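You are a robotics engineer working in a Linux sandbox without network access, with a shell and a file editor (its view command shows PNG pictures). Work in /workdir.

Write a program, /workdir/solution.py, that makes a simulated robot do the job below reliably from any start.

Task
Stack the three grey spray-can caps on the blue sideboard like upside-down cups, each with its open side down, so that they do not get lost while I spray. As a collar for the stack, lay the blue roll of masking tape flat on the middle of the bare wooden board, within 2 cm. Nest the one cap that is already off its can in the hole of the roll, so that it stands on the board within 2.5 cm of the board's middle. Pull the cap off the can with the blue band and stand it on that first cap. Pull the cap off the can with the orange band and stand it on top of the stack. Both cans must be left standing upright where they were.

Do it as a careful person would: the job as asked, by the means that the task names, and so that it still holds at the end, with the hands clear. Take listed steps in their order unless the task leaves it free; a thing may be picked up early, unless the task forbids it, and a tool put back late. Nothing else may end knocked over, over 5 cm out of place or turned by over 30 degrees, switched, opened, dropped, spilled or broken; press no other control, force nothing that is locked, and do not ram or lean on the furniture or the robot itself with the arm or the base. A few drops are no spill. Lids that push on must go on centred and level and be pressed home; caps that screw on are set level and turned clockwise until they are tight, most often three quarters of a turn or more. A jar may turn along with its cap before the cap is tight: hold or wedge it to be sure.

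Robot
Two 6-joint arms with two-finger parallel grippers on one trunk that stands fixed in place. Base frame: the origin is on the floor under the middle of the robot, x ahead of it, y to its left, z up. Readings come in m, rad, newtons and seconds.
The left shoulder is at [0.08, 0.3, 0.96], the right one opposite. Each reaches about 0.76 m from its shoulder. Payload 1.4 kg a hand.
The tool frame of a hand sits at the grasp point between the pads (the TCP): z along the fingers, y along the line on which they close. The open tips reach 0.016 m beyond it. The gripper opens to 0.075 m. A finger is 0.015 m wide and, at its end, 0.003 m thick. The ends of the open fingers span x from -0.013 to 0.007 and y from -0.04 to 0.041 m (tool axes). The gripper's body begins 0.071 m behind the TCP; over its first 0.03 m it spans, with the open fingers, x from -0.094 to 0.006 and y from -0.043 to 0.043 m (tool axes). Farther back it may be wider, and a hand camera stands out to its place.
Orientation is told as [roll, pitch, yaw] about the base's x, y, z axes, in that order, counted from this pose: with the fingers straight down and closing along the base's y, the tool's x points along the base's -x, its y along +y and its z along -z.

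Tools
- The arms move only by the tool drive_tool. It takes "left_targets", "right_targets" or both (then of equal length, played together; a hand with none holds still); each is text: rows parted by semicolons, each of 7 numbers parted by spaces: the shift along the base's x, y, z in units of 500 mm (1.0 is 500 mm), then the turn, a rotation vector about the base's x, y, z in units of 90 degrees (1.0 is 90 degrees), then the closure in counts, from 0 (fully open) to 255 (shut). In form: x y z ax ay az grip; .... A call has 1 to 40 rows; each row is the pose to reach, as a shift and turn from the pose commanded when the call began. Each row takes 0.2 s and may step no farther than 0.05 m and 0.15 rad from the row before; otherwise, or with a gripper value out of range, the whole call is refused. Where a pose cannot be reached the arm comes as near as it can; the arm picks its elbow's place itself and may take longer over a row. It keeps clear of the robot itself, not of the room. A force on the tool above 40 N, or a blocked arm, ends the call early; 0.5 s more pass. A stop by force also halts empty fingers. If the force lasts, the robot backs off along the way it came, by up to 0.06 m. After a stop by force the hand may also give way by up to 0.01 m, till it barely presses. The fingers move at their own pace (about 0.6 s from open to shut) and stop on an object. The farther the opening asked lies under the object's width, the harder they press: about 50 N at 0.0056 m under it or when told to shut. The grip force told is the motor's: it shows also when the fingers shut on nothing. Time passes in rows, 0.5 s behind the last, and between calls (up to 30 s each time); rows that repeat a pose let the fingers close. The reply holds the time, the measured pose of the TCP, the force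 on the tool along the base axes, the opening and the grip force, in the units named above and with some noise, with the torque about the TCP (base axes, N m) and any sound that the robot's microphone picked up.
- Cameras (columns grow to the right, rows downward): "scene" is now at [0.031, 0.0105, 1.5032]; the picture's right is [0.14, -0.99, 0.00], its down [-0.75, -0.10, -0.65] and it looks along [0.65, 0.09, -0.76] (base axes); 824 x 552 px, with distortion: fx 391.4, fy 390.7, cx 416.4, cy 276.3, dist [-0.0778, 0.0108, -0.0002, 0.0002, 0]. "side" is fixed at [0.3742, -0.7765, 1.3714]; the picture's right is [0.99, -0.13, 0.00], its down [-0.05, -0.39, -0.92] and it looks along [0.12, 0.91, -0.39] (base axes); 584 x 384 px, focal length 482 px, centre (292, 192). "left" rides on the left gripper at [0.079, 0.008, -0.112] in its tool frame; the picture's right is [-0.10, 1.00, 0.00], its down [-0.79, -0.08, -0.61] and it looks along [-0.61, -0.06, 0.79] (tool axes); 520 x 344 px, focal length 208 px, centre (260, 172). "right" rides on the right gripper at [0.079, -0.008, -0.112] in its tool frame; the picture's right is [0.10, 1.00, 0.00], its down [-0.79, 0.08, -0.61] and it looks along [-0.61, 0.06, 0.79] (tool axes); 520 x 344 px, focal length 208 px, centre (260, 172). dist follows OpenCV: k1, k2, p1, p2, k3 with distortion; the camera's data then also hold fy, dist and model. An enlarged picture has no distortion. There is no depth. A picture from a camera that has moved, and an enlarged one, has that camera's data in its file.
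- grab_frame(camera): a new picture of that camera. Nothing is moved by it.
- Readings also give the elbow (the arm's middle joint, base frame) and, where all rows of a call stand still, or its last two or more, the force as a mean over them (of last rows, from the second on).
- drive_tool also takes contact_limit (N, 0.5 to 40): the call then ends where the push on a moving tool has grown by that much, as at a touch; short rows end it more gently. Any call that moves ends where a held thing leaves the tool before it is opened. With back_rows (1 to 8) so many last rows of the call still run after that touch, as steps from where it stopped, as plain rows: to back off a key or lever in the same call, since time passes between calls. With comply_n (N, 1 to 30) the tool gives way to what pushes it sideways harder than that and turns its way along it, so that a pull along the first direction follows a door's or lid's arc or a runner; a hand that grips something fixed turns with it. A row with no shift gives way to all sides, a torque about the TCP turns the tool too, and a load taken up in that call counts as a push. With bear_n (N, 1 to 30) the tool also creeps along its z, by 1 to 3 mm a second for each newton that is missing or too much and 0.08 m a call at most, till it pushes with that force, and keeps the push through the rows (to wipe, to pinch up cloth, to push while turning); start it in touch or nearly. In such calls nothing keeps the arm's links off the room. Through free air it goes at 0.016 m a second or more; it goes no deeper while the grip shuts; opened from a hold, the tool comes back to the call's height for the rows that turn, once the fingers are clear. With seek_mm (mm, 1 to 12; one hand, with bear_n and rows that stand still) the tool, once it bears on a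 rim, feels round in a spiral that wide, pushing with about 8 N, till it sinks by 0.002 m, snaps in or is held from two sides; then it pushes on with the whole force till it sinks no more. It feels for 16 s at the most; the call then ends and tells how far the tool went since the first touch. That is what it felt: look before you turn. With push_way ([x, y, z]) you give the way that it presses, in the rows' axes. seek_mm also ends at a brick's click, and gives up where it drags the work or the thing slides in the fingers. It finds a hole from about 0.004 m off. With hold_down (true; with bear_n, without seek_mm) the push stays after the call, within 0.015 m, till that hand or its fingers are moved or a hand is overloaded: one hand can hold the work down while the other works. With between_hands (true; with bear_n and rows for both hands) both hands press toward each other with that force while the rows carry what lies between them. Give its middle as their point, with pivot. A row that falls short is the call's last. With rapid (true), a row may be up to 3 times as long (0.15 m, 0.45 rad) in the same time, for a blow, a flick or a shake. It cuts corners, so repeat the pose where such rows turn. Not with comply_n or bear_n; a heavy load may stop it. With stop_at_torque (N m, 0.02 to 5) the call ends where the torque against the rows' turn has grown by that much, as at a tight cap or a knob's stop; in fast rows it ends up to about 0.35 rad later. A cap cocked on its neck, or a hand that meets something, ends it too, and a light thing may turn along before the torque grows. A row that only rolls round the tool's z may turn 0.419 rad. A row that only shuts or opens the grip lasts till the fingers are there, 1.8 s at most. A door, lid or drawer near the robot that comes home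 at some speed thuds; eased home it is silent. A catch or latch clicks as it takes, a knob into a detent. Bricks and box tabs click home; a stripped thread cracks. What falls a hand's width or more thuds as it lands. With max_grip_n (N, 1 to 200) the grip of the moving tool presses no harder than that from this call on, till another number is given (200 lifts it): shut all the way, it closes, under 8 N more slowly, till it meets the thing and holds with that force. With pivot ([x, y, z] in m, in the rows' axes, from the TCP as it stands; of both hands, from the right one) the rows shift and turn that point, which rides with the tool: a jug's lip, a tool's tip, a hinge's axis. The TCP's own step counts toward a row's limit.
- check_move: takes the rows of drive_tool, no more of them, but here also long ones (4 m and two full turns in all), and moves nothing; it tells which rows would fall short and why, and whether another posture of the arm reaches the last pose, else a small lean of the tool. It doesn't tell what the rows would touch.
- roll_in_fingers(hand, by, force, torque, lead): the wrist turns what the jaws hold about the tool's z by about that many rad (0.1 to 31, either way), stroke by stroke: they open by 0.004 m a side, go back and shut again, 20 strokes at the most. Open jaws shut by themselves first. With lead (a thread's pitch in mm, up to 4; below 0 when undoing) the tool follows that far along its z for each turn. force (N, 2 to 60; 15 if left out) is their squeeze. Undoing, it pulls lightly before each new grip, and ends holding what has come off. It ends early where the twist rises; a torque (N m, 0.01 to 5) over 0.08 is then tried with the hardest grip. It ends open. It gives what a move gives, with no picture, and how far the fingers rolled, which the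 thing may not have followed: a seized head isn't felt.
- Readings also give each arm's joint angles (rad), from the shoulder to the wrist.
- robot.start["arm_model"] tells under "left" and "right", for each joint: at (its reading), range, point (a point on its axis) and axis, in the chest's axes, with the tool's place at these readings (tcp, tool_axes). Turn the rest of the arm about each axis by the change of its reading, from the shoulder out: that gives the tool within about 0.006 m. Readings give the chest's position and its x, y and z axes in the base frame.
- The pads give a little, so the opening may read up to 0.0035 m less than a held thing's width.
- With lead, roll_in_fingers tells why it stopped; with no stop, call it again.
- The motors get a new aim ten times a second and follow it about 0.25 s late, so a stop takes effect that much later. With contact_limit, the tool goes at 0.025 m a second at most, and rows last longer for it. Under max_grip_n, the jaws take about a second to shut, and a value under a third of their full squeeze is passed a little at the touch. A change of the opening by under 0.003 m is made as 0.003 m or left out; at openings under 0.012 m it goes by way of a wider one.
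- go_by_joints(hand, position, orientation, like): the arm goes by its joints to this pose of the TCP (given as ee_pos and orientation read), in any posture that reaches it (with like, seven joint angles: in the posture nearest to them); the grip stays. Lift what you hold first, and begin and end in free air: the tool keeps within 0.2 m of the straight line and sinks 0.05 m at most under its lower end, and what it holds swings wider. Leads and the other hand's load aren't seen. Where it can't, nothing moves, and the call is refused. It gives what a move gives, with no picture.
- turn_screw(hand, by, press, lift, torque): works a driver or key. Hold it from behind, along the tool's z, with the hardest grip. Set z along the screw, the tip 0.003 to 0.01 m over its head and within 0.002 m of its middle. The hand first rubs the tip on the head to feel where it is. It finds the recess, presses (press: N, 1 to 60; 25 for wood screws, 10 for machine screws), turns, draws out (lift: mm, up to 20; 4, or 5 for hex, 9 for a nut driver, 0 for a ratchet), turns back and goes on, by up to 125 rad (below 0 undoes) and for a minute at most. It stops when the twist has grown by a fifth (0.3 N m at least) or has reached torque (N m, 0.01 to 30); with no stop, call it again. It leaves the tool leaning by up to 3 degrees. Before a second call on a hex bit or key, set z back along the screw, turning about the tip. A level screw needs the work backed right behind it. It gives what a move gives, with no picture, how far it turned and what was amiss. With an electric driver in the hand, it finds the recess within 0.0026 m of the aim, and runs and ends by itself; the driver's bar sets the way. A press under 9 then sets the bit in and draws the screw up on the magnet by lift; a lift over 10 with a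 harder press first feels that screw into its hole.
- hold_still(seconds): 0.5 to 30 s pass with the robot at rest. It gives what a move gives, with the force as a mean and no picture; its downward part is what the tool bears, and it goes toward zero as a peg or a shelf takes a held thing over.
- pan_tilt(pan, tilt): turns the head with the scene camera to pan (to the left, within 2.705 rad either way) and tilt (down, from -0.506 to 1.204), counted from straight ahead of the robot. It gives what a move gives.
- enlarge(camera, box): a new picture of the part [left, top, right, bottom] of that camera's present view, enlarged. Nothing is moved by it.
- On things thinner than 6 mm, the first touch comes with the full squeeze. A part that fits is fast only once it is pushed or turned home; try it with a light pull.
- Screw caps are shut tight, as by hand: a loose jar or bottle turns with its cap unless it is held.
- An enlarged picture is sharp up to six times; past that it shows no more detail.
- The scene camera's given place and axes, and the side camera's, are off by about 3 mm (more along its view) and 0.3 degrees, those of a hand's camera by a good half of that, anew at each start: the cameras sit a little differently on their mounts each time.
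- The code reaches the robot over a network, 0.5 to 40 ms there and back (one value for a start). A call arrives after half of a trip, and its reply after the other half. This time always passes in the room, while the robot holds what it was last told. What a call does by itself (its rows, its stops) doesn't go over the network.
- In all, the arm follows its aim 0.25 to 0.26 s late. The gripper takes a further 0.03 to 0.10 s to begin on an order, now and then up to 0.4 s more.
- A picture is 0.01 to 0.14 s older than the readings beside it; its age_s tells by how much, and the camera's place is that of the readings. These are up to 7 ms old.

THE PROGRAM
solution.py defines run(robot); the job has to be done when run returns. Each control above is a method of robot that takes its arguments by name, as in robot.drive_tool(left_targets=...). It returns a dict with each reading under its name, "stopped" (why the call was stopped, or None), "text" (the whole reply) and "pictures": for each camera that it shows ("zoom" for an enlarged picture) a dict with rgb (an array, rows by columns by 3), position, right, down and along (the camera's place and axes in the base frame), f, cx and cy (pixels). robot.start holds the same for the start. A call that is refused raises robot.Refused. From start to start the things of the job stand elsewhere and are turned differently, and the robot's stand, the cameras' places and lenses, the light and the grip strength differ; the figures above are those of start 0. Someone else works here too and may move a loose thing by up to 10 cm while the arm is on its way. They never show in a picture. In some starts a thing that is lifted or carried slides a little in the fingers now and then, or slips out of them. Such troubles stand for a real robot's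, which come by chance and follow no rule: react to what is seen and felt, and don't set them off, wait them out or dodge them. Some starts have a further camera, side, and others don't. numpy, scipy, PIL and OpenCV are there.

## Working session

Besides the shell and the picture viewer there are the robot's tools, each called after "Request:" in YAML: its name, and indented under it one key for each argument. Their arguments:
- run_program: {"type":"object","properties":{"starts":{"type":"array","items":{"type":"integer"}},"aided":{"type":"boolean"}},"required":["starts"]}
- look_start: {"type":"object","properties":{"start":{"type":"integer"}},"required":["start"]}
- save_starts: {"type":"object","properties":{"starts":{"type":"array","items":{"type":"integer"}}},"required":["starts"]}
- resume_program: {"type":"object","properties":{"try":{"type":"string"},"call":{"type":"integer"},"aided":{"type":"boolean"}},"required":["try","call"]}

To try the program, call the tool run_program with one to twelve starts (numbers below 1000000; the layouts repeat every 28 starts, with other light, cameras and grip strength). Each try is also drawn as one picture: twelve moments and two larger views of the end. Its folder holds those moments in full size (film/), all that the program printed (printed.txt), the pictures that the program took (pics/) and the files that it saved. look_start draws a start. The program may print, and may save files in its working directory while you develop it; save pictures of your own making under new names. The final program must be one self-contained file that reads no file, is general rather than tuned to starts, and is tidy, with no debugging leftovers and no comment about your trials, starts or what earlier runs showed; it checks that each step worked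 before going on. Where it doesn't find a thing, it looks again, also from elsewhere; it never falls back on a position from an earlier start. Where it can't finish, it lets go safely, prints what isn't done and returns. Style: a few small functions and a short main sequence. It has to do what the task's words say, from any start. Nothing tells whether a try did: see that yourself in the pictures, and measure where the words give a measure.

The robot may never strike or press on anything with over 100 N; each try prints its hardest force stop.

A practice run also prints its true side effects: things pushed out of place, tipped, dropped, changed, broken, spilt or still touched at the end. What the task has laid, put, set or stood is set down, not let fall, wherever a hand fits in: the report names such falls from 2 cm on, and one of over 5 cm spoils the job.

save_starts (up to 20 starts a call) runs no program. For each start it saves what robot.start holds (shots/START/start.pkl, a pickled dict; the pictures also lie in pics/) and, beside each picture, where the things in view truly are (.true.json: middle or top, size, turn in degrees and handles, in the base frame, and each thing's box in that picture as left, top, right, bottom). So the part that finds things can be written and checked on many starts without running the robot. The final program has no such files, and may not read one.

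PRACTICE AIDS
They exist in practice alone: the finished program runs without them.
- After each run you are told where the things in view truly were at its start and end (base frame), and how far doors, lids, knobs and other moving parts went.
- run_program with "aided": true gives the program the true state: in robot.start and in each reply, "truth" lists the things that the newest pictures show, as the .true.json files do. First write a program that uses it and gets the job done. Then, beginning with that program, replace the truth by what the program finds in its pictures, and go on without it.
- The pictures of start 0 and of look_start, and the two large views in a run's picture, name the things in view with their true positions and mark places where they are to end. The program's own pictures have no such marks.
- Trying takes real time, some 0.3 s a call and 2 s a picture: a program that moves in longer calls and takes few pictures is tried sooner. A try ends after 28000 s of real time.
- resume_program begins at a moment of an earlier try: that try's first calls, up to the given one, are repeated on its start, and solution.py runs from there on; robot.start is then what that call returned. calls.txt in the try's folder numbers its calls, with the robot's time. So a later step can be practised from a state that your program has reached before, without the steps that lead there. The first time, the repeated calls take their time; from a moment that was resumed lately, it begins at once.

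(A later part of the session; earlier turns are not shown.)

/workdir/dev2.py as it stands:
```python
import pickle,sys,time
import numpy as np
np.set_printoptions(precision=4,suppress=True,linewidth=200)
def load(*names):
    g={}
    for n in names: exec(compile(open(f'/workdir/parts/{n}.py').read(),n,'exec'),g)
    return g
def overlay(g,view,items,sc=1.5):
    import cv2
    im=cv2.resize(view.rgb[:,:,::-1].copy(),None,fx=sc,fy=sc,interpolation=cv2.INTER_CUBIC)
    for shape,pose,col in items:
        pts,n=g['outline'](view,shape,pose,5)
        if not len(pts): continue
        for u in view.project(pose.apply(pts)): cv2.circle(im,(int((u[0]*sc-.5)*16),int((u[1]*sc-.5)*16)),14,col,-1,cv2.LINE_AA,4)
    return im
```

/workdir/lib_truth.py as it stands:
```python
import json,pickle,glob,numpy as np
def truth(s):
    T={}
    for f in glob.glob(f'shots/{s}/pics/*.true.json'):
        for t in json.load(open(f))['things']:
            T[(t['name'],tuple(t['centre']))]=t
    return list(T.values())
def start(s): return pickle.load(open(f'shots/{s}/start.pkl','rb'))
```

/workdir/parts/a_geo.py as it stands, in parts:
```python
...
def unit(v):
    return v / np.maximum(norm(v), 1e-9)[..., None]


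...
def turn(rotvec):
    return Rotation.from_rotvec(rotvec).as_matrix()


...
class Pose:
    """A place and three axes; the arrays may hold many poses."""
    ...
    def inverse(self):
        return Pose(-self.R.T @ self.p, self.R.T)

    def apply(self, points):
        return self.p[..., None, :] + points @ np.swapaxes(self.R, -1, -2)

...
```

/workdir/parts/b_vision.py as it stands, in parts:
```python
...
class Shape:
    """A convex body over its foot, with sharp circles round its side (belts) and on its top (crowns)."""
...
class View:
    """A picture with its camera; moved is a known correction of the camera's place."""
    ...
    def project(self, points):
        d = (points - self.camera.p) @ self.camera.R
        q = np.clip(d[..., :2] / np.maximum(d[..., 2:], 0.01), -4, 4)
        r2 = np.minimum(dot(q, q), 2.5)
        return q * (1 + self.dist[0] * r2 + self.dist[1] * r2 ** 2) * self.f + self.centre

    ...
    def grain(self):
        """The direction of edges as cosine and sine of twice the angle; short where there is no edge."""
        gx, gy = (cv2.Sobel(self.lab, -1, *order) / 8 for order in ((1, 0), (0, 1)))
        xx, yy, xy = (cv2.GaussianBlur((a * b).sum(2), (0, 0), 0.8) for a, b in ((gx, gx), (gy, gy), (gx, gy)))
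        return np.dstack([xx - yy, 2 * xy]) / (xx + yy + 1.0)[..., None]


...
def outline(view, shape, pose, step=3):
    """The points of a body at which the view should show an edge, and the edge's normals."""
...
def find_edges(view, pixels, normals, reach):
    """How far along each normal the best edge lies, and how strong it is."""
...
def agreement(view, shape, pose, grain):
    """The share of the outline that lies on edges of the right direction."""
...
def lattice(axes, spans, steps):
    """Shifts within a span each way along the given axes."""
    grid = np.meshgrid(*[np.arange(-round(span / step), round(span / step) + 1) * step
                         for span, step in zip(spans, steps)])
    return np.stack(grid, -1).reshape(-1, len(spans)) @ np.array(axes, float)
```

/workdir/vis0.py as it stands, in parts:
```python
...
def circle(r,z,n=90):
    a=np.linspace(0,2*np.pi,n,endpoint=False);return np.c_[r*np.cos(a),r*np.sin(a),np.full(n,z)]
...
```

View /tmp/m.png

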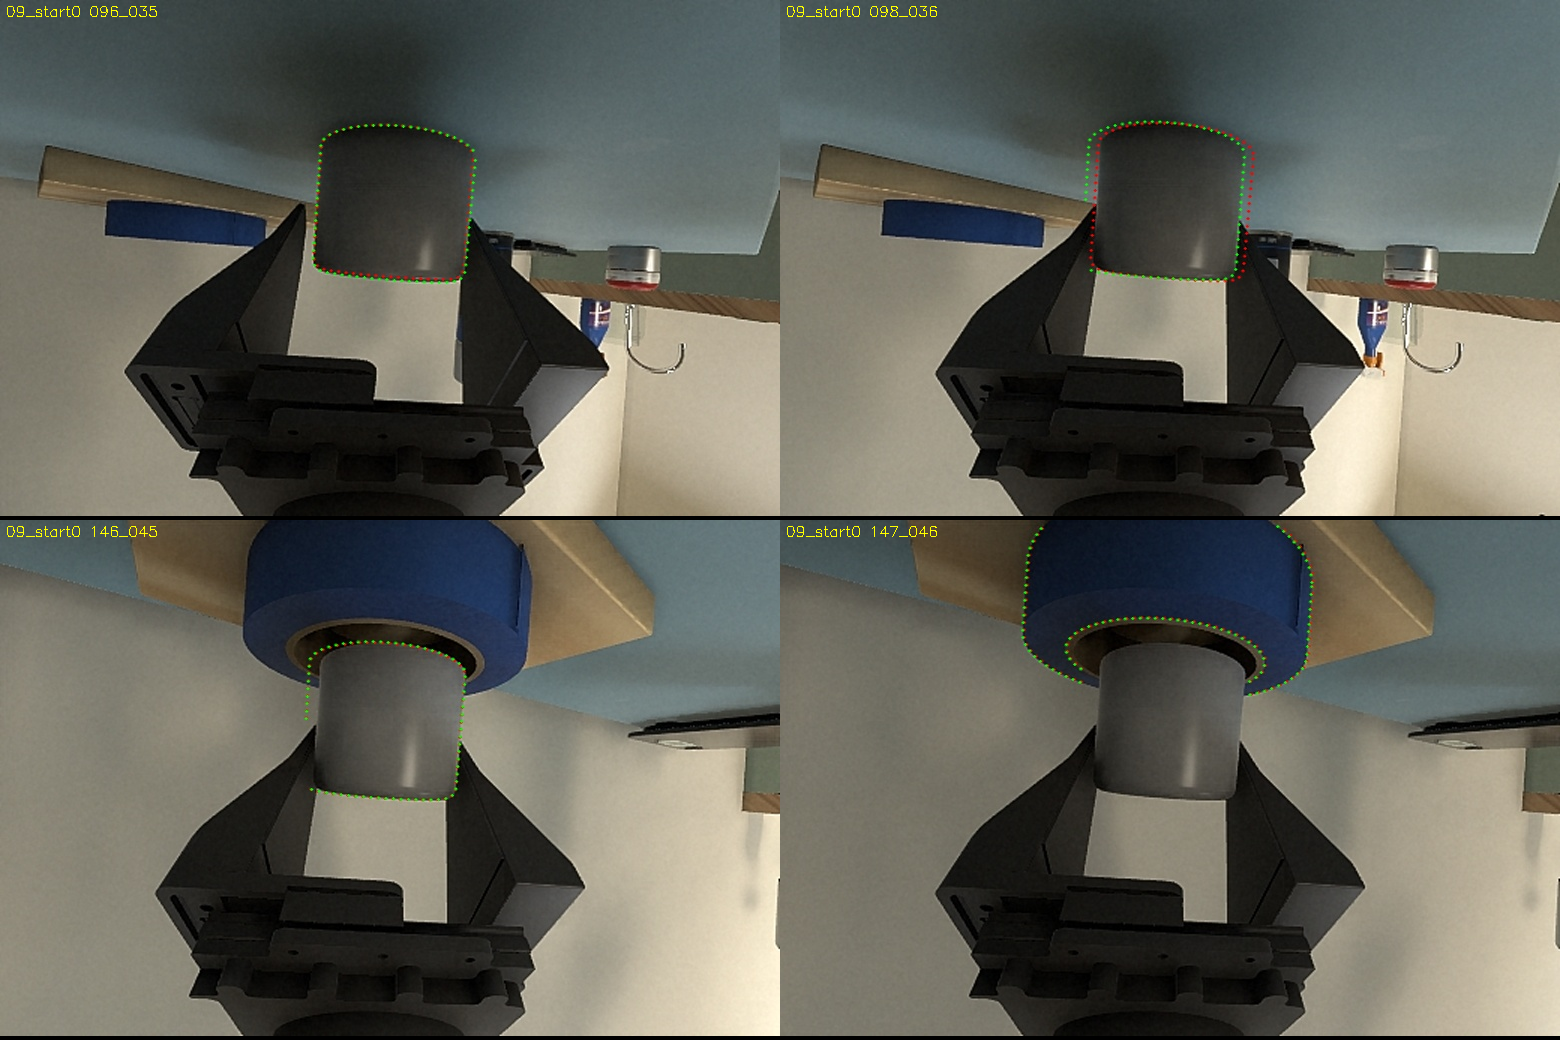

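```bash
cd /workdir && ls runs/009_start0/pics | head -80 | tr '\n' ' '; cat runs/009_start0/pics/098*.json | head -c 900; echo; sed -n '95,100p' runs/009_start0/calls.txt | cut -c1-250; python3 - <<'E'
from lib_truth import *
import cv2
ims=[]
for s in (0,5,9,14):
    d=start(s)
    for h in('left','right'):
        im=np.asarray(d['pictures'][h]['rgb'])[110:290,140:380,::-1]
        ims.append(cv2.resize(im,None,fx=2,fy=2,interpolation=cv2.INTER_CUBIC))
cv2.imwrite('/tmp/m.png',np.vstack([np.hstack(ims[:4]),np.hstack(ims[4:])]))
E
```

```text
000_left.json 000_left.png 000_right.json 000_right.png 000_scene.json 000_scene.png 000_side.json 000_side.png 004_scene.json 004_scene.png 005_zoom.json 005_zoom.png 006_zoom.json 006_zoom.png 007_zoom.json 007_zoom.png 008_zoom.json 008_zoom.png 009_zoom.json 009_zoom.png 010_zoom.json 010_zoom.png 013_right.json 013_right.png 022_right.json 022_right.png 025_right.json 025_right.png 035_right.json 035_right.png 039_right.json 039_right.png 052_right.json 052_right.png 055_right.json 055_right.png 057_right.json 057_right.png 060_right.json 060_right.png 066_right.json 066_right.png 080_scene.json 080_scene.png 081_zoom.json 081_zoom.png 082_zoom.json 082_zoom.png 083_zoom.json 083_zoom.png 084_zoom.json 084_zoom.png 085_zoom.json 085_zoom.png 086_zoom.json 086_zoom.png 089_right.json 089_right.png 095_right.json 095_right.png 102_right.json 102_right.png 107_right.json 107_right.png 110_right.json 110_right.png 112_right.json 112_right.png 116_right.json 116_right.png 117_right.json 117_right.png 131_right.json 131_right.png 132_right.json 132_right.png 144_right.json 144_right.png 145_right.json 145_right.png 
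95 97.9 s drive_tool
96 97.9 s grab_frame
97 99.9 s drive_tool
98 100.0 s grab_frame
99 101.5 s drive_tool
100 106.7 s drive_toolcat: 'runs/009_start0/pics/098*.json': No such file or directory
```

View /tmp/m.png

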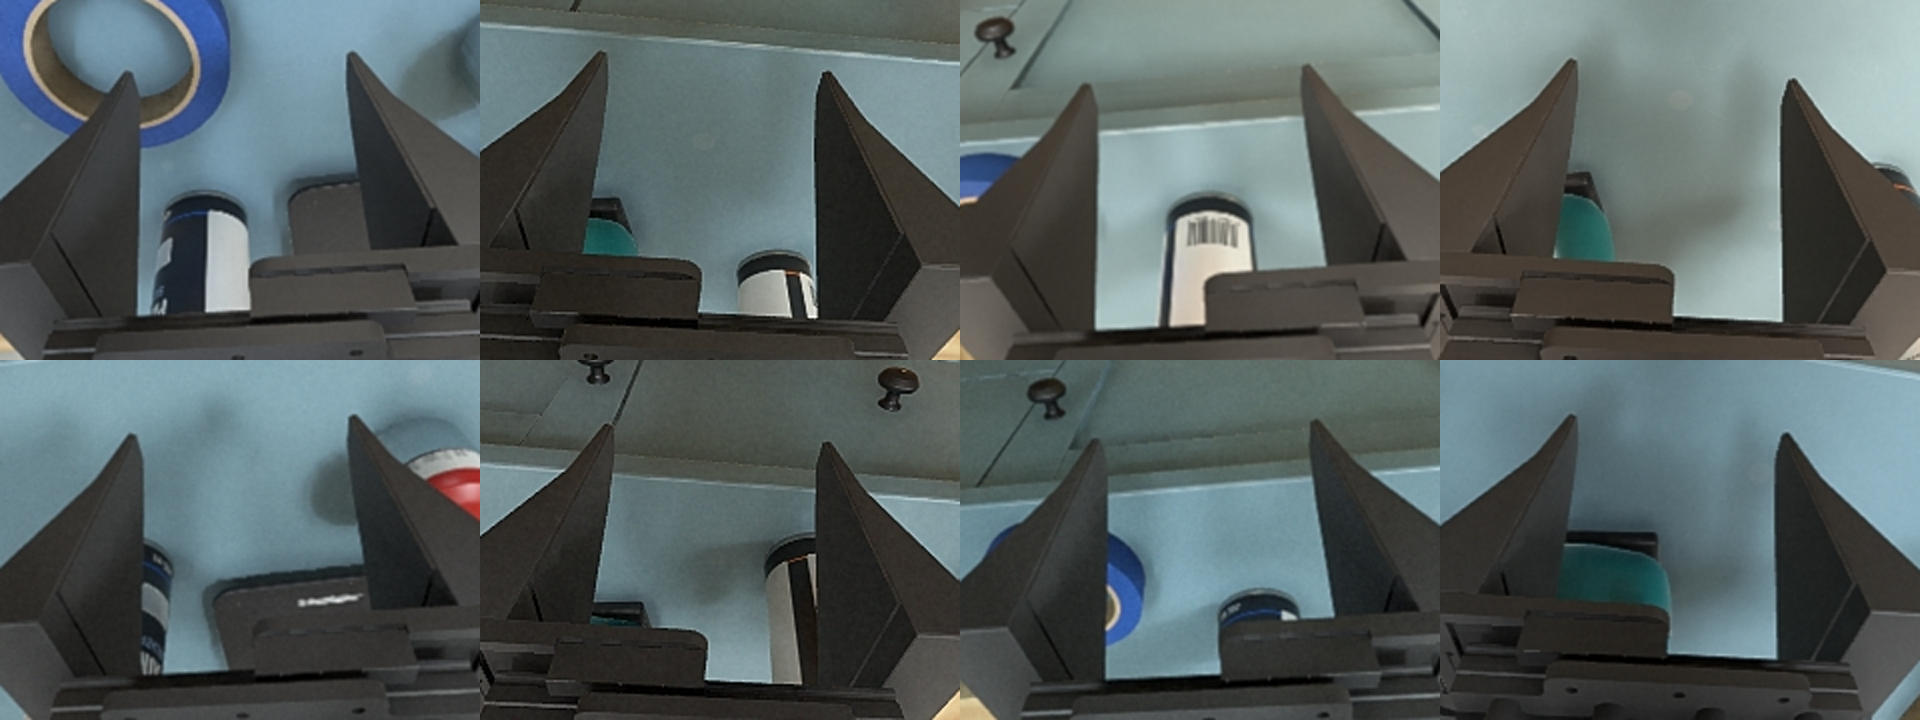

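```bash
cd /workdir && cat > t11.py <<'E'
from dev2 import *
globals().update(load('a_geo','b_vision'))
from lib_truth import *
import scipy.optimize as so, scipy.sparse as sp
def view(s,h):
    d=start(s);R=Rotation.from_euler("xyz",d[h+"_orientation"]).as_matrix()@np.diag([-1.0,1,-1])
    return View({'pictures':{'a':d['pictures'][h]}},Pose(d[h+'_ee_pos'],R).inverse()),d[h+'_opening']
v,o=view(0,'right')
def back(u,axis,val):
    r=v.camera.R@np.r_[(np.array(u)-v.centre)/v.f,1];return v.camera.p+r*(val-v.camera.p[axis])/r[axis]
for u,a,val in(((192.5,235),1,-.0375),((203,152.5),1,-.0375),((201,136),1,-.0385),((201,136),0,.005),((182.5,162.5),0,.007),((140,203.5),0,.007)): print(back(u,a,val))
print(v.camera.p)
# params: A(x; z fixed) B(x; z fixed) on the inner plane; C,D,E (y; z fixed; x=.007)
def model(q):
    return [np.array([[q[0],0,-.03],[q[1],0,.004]]),np.array([[.007,q[2],.013],[.007,q[3],-.001]]),np.array([[.007,q[4],-.008],[.007,q[5],-.03]])]
def pts(q,o):
    t=np.linspace(0,1,14)[:,None];P=[];D=[]
    for w in model(q):
        for way in(-1,1):
            a,b=(w+[0,.0375,0])*[1,way,1];P.append(a+t*(b-a));D.append(0*t+unit(b-a))
    return np.vstack(P),np.vstack(D)
V=[view(s,h) for s in range(40) for h in('left','right')]
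q=np.array([-.04,-.015,.002,.006,.011,.028]);T=np.zeros((80,3))
for it,reach in enumerate((8,6,5,4,3,2,2)):
    obs=[]
    for (v,o),t in zip(V,T):
        P,D=pts(q,o);u=v.project(P+t);n=unit(v.project(P+t+1e-3*D)-u)[:,::-1]*[1,-1]
        g,st=find_edges(v,u,n,reach);obs.append((u+g[:,None]*n,n,st**2/(st**2+30)))
    def res(x):
        r=[(dot(v.project(pts(x[:6]*1e-3,o)[0]+t)-ob[0],ob[1])[:,0]*ob[2]) for (v,o),t,ob in zip(V,x[6:].reshape(-1,3)*1e-3,obs)]
        return np.r_[np.concatenate(r),x[6:]*0.2]
    S=sp.lil_matrix((80*84+240,246));S[:80*84,:6]=1
    for i in range(80):S[i*84:(i+1)*84,6+3*i:9+3*i]=1
    for i in range(240):S[80*84+i,6+i]=1
    r=so.least_squares(res,np.r_[q,T.ravel()]*1e3,jac_sparsity=S,loss='soft_l1',f_scale=reach/5,max_nfev=8)
    q,T=r.x[:6]*1e-3,r.x[6:].reshape(-1,3)*1e-3
    print(q,np.median(abs(r.fun)),T[::2].mean(0),T[1::2].mean(0),T.std(0))
print(T[:12]*1e3)
import cv2
ims=[]
for i in (0,1,10,11,18,19,28,29):
    v,o=V[i];im=cv2.resize(v.rgb[:,:,::-1].copy(),None,fx=2,fy=2,interpolation=cv2.INTER_CUBIC)
    for u in v.project(pts(q,o)[0]+T[i]):cv2.circle(im,(int((u[0]*2-.5)*16),int((u[1]*2-.5)*16)),14,(0,255,0),-1,cv2.LINE_AA,4)
    ims.append(im[220:580,280:760])
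cv2.imwrite('/tmp/m.png',np.vstack([np.hstack(ims[:4]),np.hstack(ims[4:])]))
E
time python3 t11.py
```

```text
[-0.0291 -0.0375 -0.0371]
[ 0.0039 -0.0375  0.0021]
[ 0.0145 -0.0385  0.0044]
[ 0.005  -0.043   0.0215]
[ 0.007  -0.0453 -0.0146]
[ 0.007  -0.0542 -0.0474]
[ 0.0791 -0.008  -0.1116]
[-0.0378 -0.0158  0.0016  0.0041  0.0026  0.03  ] 0.26160706604014866 [ 0.0008  0.0002 -0.0003] [ 0.0006 -0.0005 -0.    ] [0.0014 0.0011 0.0021]
[-0.0376 -0.0155  0.0017  0.0043  0.0032  0.0273] 0.21468126812221047 [ 0.0008  0.0002 -0.0001] [ 0.0005 -0.0005  0.0002] [0.0015 0.0011 0.0021]
[-0.0374 -0.0154  0.0018  0.0044  0.0038  0.0254] 0.19474622180579904 [ 0.0007  0.0002 -0.0001] [ 0.0004 -0.0005  0.0002] [0.0015 0.0011 0.002 ]
[-0.0374 -0.0154  0.0019  0.0045  0.0042  0.0242] 0.15001297149675227 [ 0.0006  0.0002 -0.0001] [ 0.0004 -0.0004  0.0002] [0.0015 0.0011 0.002 ]
[-0.0373 -0.0153  0.0019  0.0045  0.0047  0.0233] 0.10020359228149997 [ 0.0006  0.0002 -0.0002] [ 0.0003 -0.0004  0.0003] [0.0015 0.0011 0.002 ]
[-0.0374 -0.0154  0.0019  0.0045  0.0048  0.0229] 0.06795679564509557 [ 0.0006  0.0002 -0.0002] [ 0.0003 -0.0004  0.0003] [0.0015 0.0011 0.002 ]
[-0.0374 -0.0153  0.002   0.0045  0.005   0.0225] 0.06728691783607492 [ 0.0006  0.0002 -0.0002] [ 0.0003 -0.0004  0.0003] [0.0015 0.0011 0.002 ]
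[[ 2.9935  0.6305 -0.2242]
 [ 2.8794 -2.3101  0.2457]
 [ 1.1651 -0.0698 -0.2567]
 [-3.781  -0.4883  2.4406]
 [ 1.7869 -0.005  -0.0401]
 [-0.1926  0.2901  0.4354]
 [ 2.179  -1.0501 -1.5579]
 [-1.9999  1.7486  3.7141]
 [ 0.5694 -0.3613 -1.4362]
 [-0.813  -3.7034 -1.0531]
 [-2.2282 -1.037  -1.7513]
 [-0.3511  0.7071  0.1358]]
real	0m23.988s
user	0m23.128s
sys	0m0.874s
```

View /tmp/m.png

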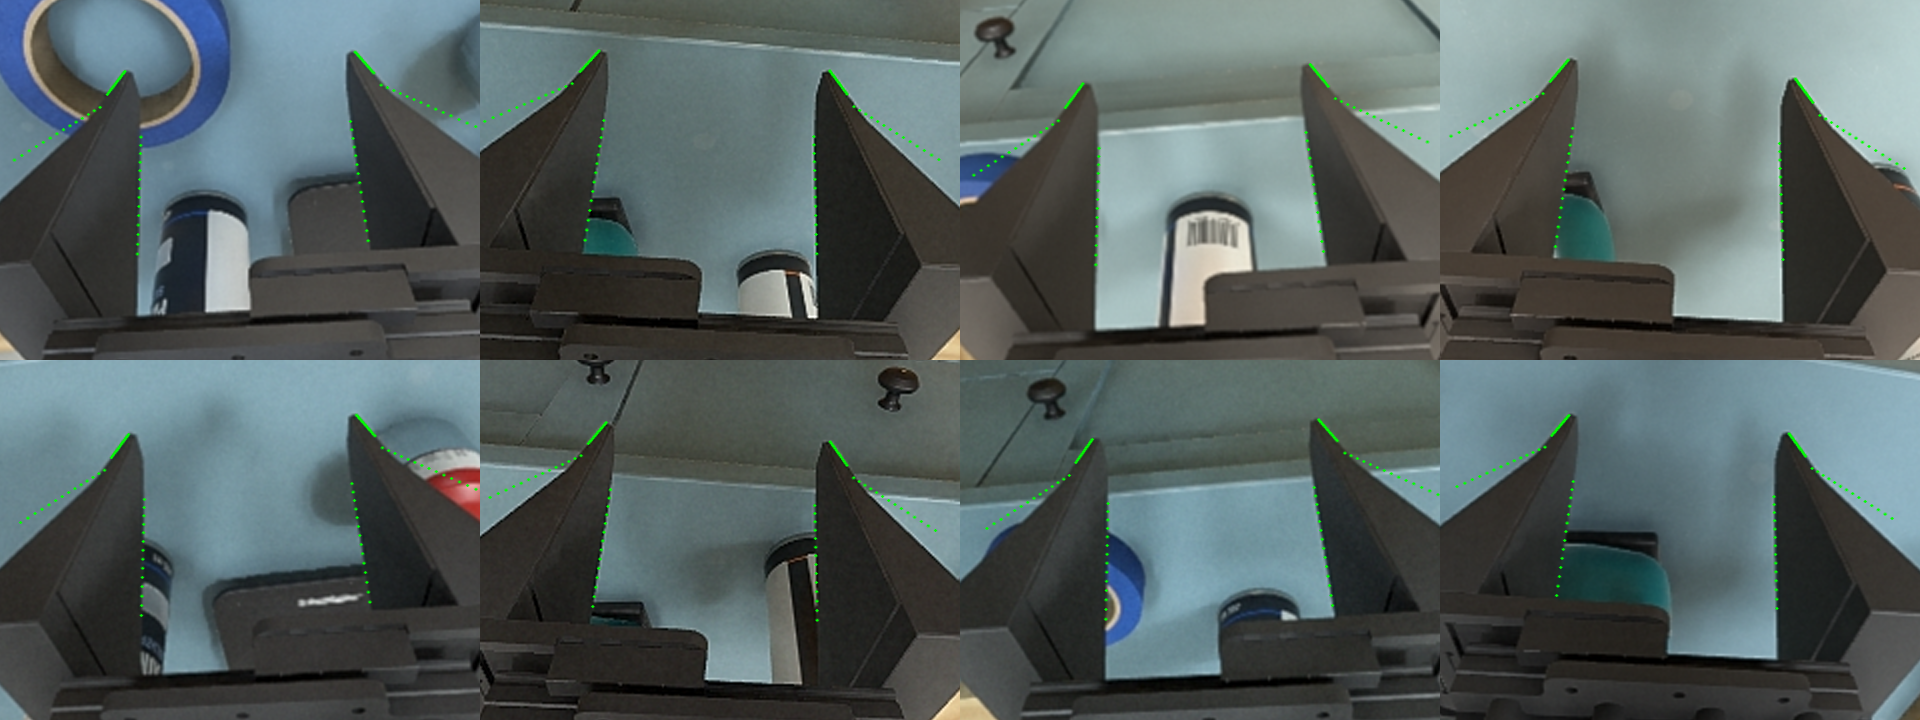

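```bash
cd /workdir && sed -i 's/\[.007,q\[3\],-.001\]/[.007,q[3],-.006]/; s/\[\[.007,q\[4\],-.008\],\[.007,q\[5\],-.03\]\]/[[.007,q[4],-.016],[.007,q[5],-.04]]/; s/q=np.array(\[-.04,-.015,.002,.006,.011,.028\])/q=np.array([-.0374,-.0153,.002,.0054,.008,.015])/; s/max_nfev=8/max_nfev=15/; s/\[q\[1\],0,.004\]/[q[1],0,.006]/' t11.py && python3 t11.py | tail -16
```

```text
[-0.0376 -0.0141  0.0018  0.0053  0.0077  0.0178] 0.09840046127141769 [ 0.0007  0.0002 -0.0003] [ 0.0005 -0.0004  0.0003] [0.0015 0.0011 0.0018]
[-0.0376 -0.014   0.0018  0.0053  0.0077  0.0178] 0.09390971861396653 [ 0.0007  0.0002 -0.0003] [ 0.0004 -0.0004  0.0003] [0.0015 0.0011 0.0018]
[-0.0376 -0.014   0.0018  0.0053  0.0077  0.0178] 0.09220312133753811 [ 0.0007  0.0002 -0.0003] [ 0.0004 -0.0004  0.0002] [0.0015 0.0011 0.0019]
[-0.0376 -0.014   0.0019  0.0053  0.0077  0.0178] 0.09066588783117474 [ 0.0006  0.0002 -0.0003] [ 0.0004 -0.0004  0.0002] [0.0015 0.0011 0.0018]
[[ 3.0685  0.6883 -0.2636]
 [ 2.9352 -2.3212 -0.3166]
 [ 1.2936 -0.1131 -0.2135]
 [-3.6706 -0.4794  2.0765]
 [ 1.8774  0.0246 -0.51  ]
 [-0.0789  0.312   0.4519]
 [ 2.2953 -1.0474 -1.4877]
 [-1.887   1.7798  3.5907]
 [ 0.6939 -0.4193 -1.4332]
 [-0.6982 -3.6675 -0.8469]
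 [-2.0779 -1.0123 -1.9149]
 [-0.241   0.6729  0.476 ]]
```

View /tmp/m.png

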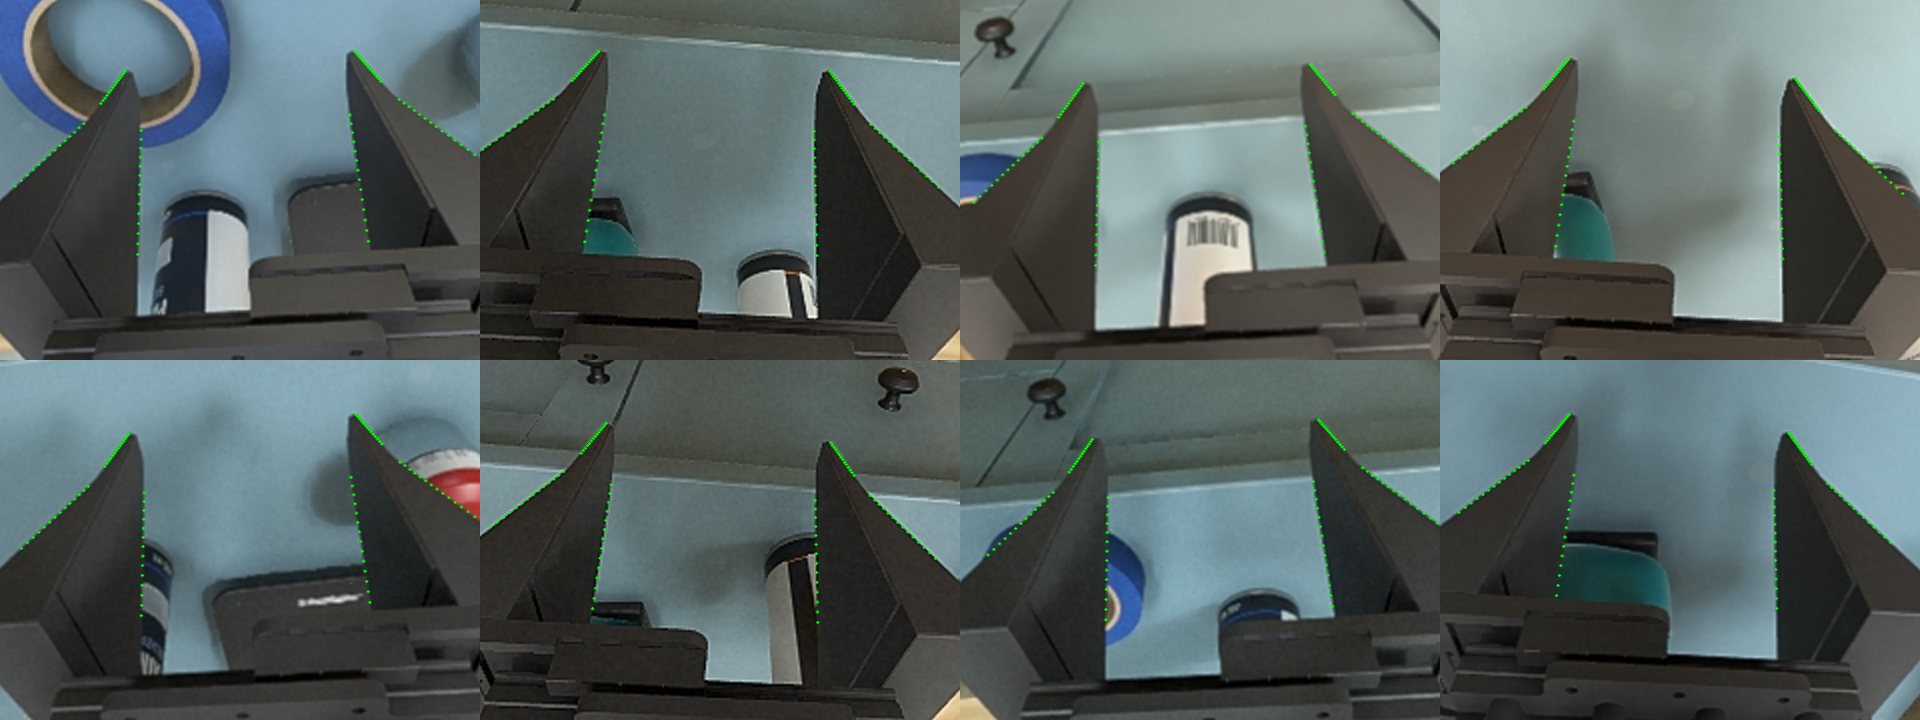

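```bash
cd /workdir && cat runs/009_start0/pics/112_right.json | tr -d '\n ' | head -c 600; echo; cat > t12.py <<'E'
from dev2 import *
globals().update(load('a_geo','b_vision'))
import json,cv2,scipy.optimize as so
def pic(f):
    j=json.load(open(f+'.json'));j['rgb']=cv2.imread(f+'.png')[:,:,::-1].copy();return View({'pictures':{'a':j}})
def sq(v,p,yaw,s0):
    x=np.r_[np.zeros(5),s0];R0=turn(yaw*UP)
    def P(x): return Pose(p+x[:3]*1e-3,turn(np.r_[x[3:5],0]*0.01)@R0@np.diag([1+x[5]/65.4,1+x[6]/65.4,1]))
    for reach in(6,4,3,2,2,2):
        pts,n=outline(v,CAP,P(x));u=v.project(P(x).apply(pts));g,st=find_edges(v,u,n,reach);w=st**2/(st**2+6)
        r=so.least_squares(lambda x:np.r_[w*(dot(v.project(P(x).apply(pts))-u,n)[:,0]-g),(x-np.r_[np.zeros(5),s0])*.03],x,loss='cauchy',f_scale=reach/5);x=r.x
    print(x.round(2),np.median(abs(r.fun)),agreement(v,CAP,P(x),v.grain()))
    return P(x)
if __name__=='__main__':
  d='runs/009_start0/pics/'
  import glob;fs=sorted(glob.glob(d+'*_right.png'));print([f[-13:-10] for f in fs])
  for n,h in(('110',0),('112',1),('116',1),('131',1),('144',1)):
    v=pic(d+n+'_right');c=v.camera
    # tool frame from the camera
    Rc=np.array([[.10,1,0],[-.79,.08,-.61],[-.61,.06,.79]]).T;U,_,W=np.linalg.svd(Rc);Rc=U@W
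    T=c*Pose([.079,-.008,-.112],Rc).inverse();yaw=np.arctan2(T.R[1,2],T.R[0,2])
    g,q=fit(v,CAP,Pose(T.p-.04*UP),[.02,.02,.02,.06,.06,1e-6],lattice(np.eye(3),[.008]*3,[.002]*3))
    P=sq(v,g.p,yaw,[0,-4.*h]);print(n,T.inverse().apply((P.p+.04*P.R[:,2])[None]))
E
python3 t12.py
```

```text
{"position":[0.3401,-0.1168,0.8415],"right":[-0.6343,0.7702,-0.0672],"down":[-0.0061,0.082,0.9966],"along":[0.7731,0.6325,-0.0474],"f":207.5,"cx":260.0,"cy":172.0,"age_s":0.044}
['000', '013', '022', '025', '035', '039', '052', '055', '057', '060', '066', '089', '095', '102', '107', '110', '112', '116', '117', '131', '132', '144', '145', '153', '154', '166', '167']
[-1.03 -1.17  0.29 -1.73  3.17 -3.15 -1.28] 0.10784773507734263 0.9523809523809523
110 [[ 0.0007 -0.0001 -0.0044]]
[-1.73 -1.37 -0.34  1.24 -2.28 -9.54 -0.93] 0.09812196738607068 0.7350427350427351
112 [[-0.0002 -0.0015  0.0045]]
[ 0.04 -0.19  0.5  -0.04  5.28  4.78  0.36] 0.10182371085881503 0.6495726495726496
116 [[-0.007  -0.0014  0.0056]]
[ 1.21  0.16  0.87 -1.31  3.16 15.85  0.39] 0.10838165777547187 0.6101694915254238
131 [[-0.0084 -0.0013  0.007 ]]
[ 1.9   0.41  0.74 -0.87  2.93 18.16  0.54] 0.14522997848184646 0.6610169491525424
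144 [[-0.0086 -0.0014  0.0074]]
```

```bash
cd /workdir && cat > t12b.py <<'E'
from t12 import *
d='runs/009_start0/pics/'
for n,h in(('110',0),('112',1),('116',1),('131',1),('144',1)):
    v=pic(d+n+'_right');c=v.camera
    Rc=np.array([[.10,1,0],[-.79,.08,-.61],[-.61,.06,.79]]).T;U,_,W=np.linalg.svd(Rc);Rc=U@W
    T=c*Pose([.079,-.008,-.112],Rc).inverse();yaw=np.arctan2(T.R[1,2],T.R[0,2]);out=n
    for sx,sy in((1,1),(1,.96),(1,.935),(1,.91),(1.03,.935),(1.06,.935)):
        S=Shape(CAP.hull*[sx,sy,1])
        g,q=fit(v,S,Pose(T.p-.04*UP,turn(yaw*UP)),[.02,.02,.02,.06,.06,1e-6],lattice(np.eye(3),[.008]*3,[.001]*3))
        pts,nn=outline(v,S,g);gp,st=find_edges(v,v.project(g.apply(pts)),nn,3)
        print(n,sx,sy,'q %.2f res %.2f'%(q,np.mean(np.minimum(abs(gp),1))),(T.inverse().apply((g.p+.04*g.R[:,2])[None])[0]*1e3).round(1),np.degrees(g.R[:2,2]).round(1))
E
python3 t12b.py
```

```text
110 1 1 q 0.90 res 0.27 [-0.3  0.1 -2.8] [2.4 1.1]
110 1 0.96 q 0.83 res 0.37 [-0.  -0.9 -3.3] [2.4 1.1]
110 1 0.935 q 0.75 res 0.41 [-0.2 -1.8 -3.2] [2.1 0.8]
110 1 0.91 q 0.72 res 0.41 [-0.4 -2.7 -3.1] [2.  0.8]
110 1.03 0.935 q 0.79 res 0.41 [-0.8 -2.  -2.5] [2.2 0.8]
110 1.06 0.935 q 0.75 res 0.39 [-1.4 -2.1 -1.6] [2.2 0.9]
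112 1 1 q 0.73 res 0.44 [-6.5 -1.6  4.5] [1.7 1. ]
112 1 0.96 q 0.77 res 0.42 [-3.2 -1.8  0.6] [1.6 1. ]
112 1 0.935 q 0.89 res 0.30 [ 0.2 -2.  -2.9] [2.1 1. ]
112 1 0.91 q 0.91 res 0.39 [ 0.6 -2.1 -3.7] [1.8 1.3]
112 1.03 0.935 q 0.91 res 0.28 [-0.3 -2.  -2.3] [2.1 1.2]
112 1.06 0.935 q 0.95 res 0.28 [-0.8 -2.  -1.7] [2.  1.2]
116 1 1 q 0.73 res 0.53 [-2.3 -2.3  1.3] [-5.3 -4.8]
116 1 0.96 q 0.69 res 0.49 [ 0.1 -2.4 -2.3] [3.2 0.6]
116 1 0.935 q 0.90 res 0.26 [ 0.3 -2.  -2.9] [ 2.8 -0. ]
116 1 0.91 q 0.79 res 0.41 [ 0.6 -1.6 -3.5] [2.8 0.2]
116 1.03 0.935 q 0.89 res 0.21 [-0.2 -1.9 -2.4] [ 2.9 -0. ]
116 1.06 0.935 q 0.89 res 0.22 [-0.7 -1.9 -1.8] [3. 0.]
131 1 1 q 0.68 res 0.43 [-2.4 -1.4  6.7] [1.  0.4]
131 1 0.96 q 0.83 res 0.41 [-1.2 -2.  -1.6] [-3.7 -2.1]
131 1 0.935 q 0.87 res 0.27 [ 0.3 -2.  -2.9] [2.3 1.1]
131 1 0.91 q 0.85 res 0.36 [ 0.6 -1.6 -3.4] [2.2 1.2]
131 1.03 0.935 q 0.89 res 0.27 [-0.2 -2.  -2.4] [2.4 1.1]
131 1.06 0.935 q 0.89 res 0.29 [-0.7 -1.8 -1.7] [2.4 1.1]
144 1 1 q 0.73 res 0.52 [-2.6 -1.8  4.5] [-2.8 -2.3]
144 1 0.96 q 0.68 res 0.46 [ 0.3 -2.7 -2.6] [2.5 1.3]
144 1 0.935 q 0.89 res 0.28 [ 0.3 -2.  -2.9] [2.1 0.8]
144 1 0.91 q 0.83 res 0.37 [ 0.6 -1.8 -3.5] [2.1 0.8]
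144 1.03 0.935 q 0.91 res 0.27 [-0.2 -2.  -2.3] [2.2 0.7]
144 1.06 0.935 q 0.90 res 0.27 [-0.7 -1.9 -1.7] [2.2 0.7]
```

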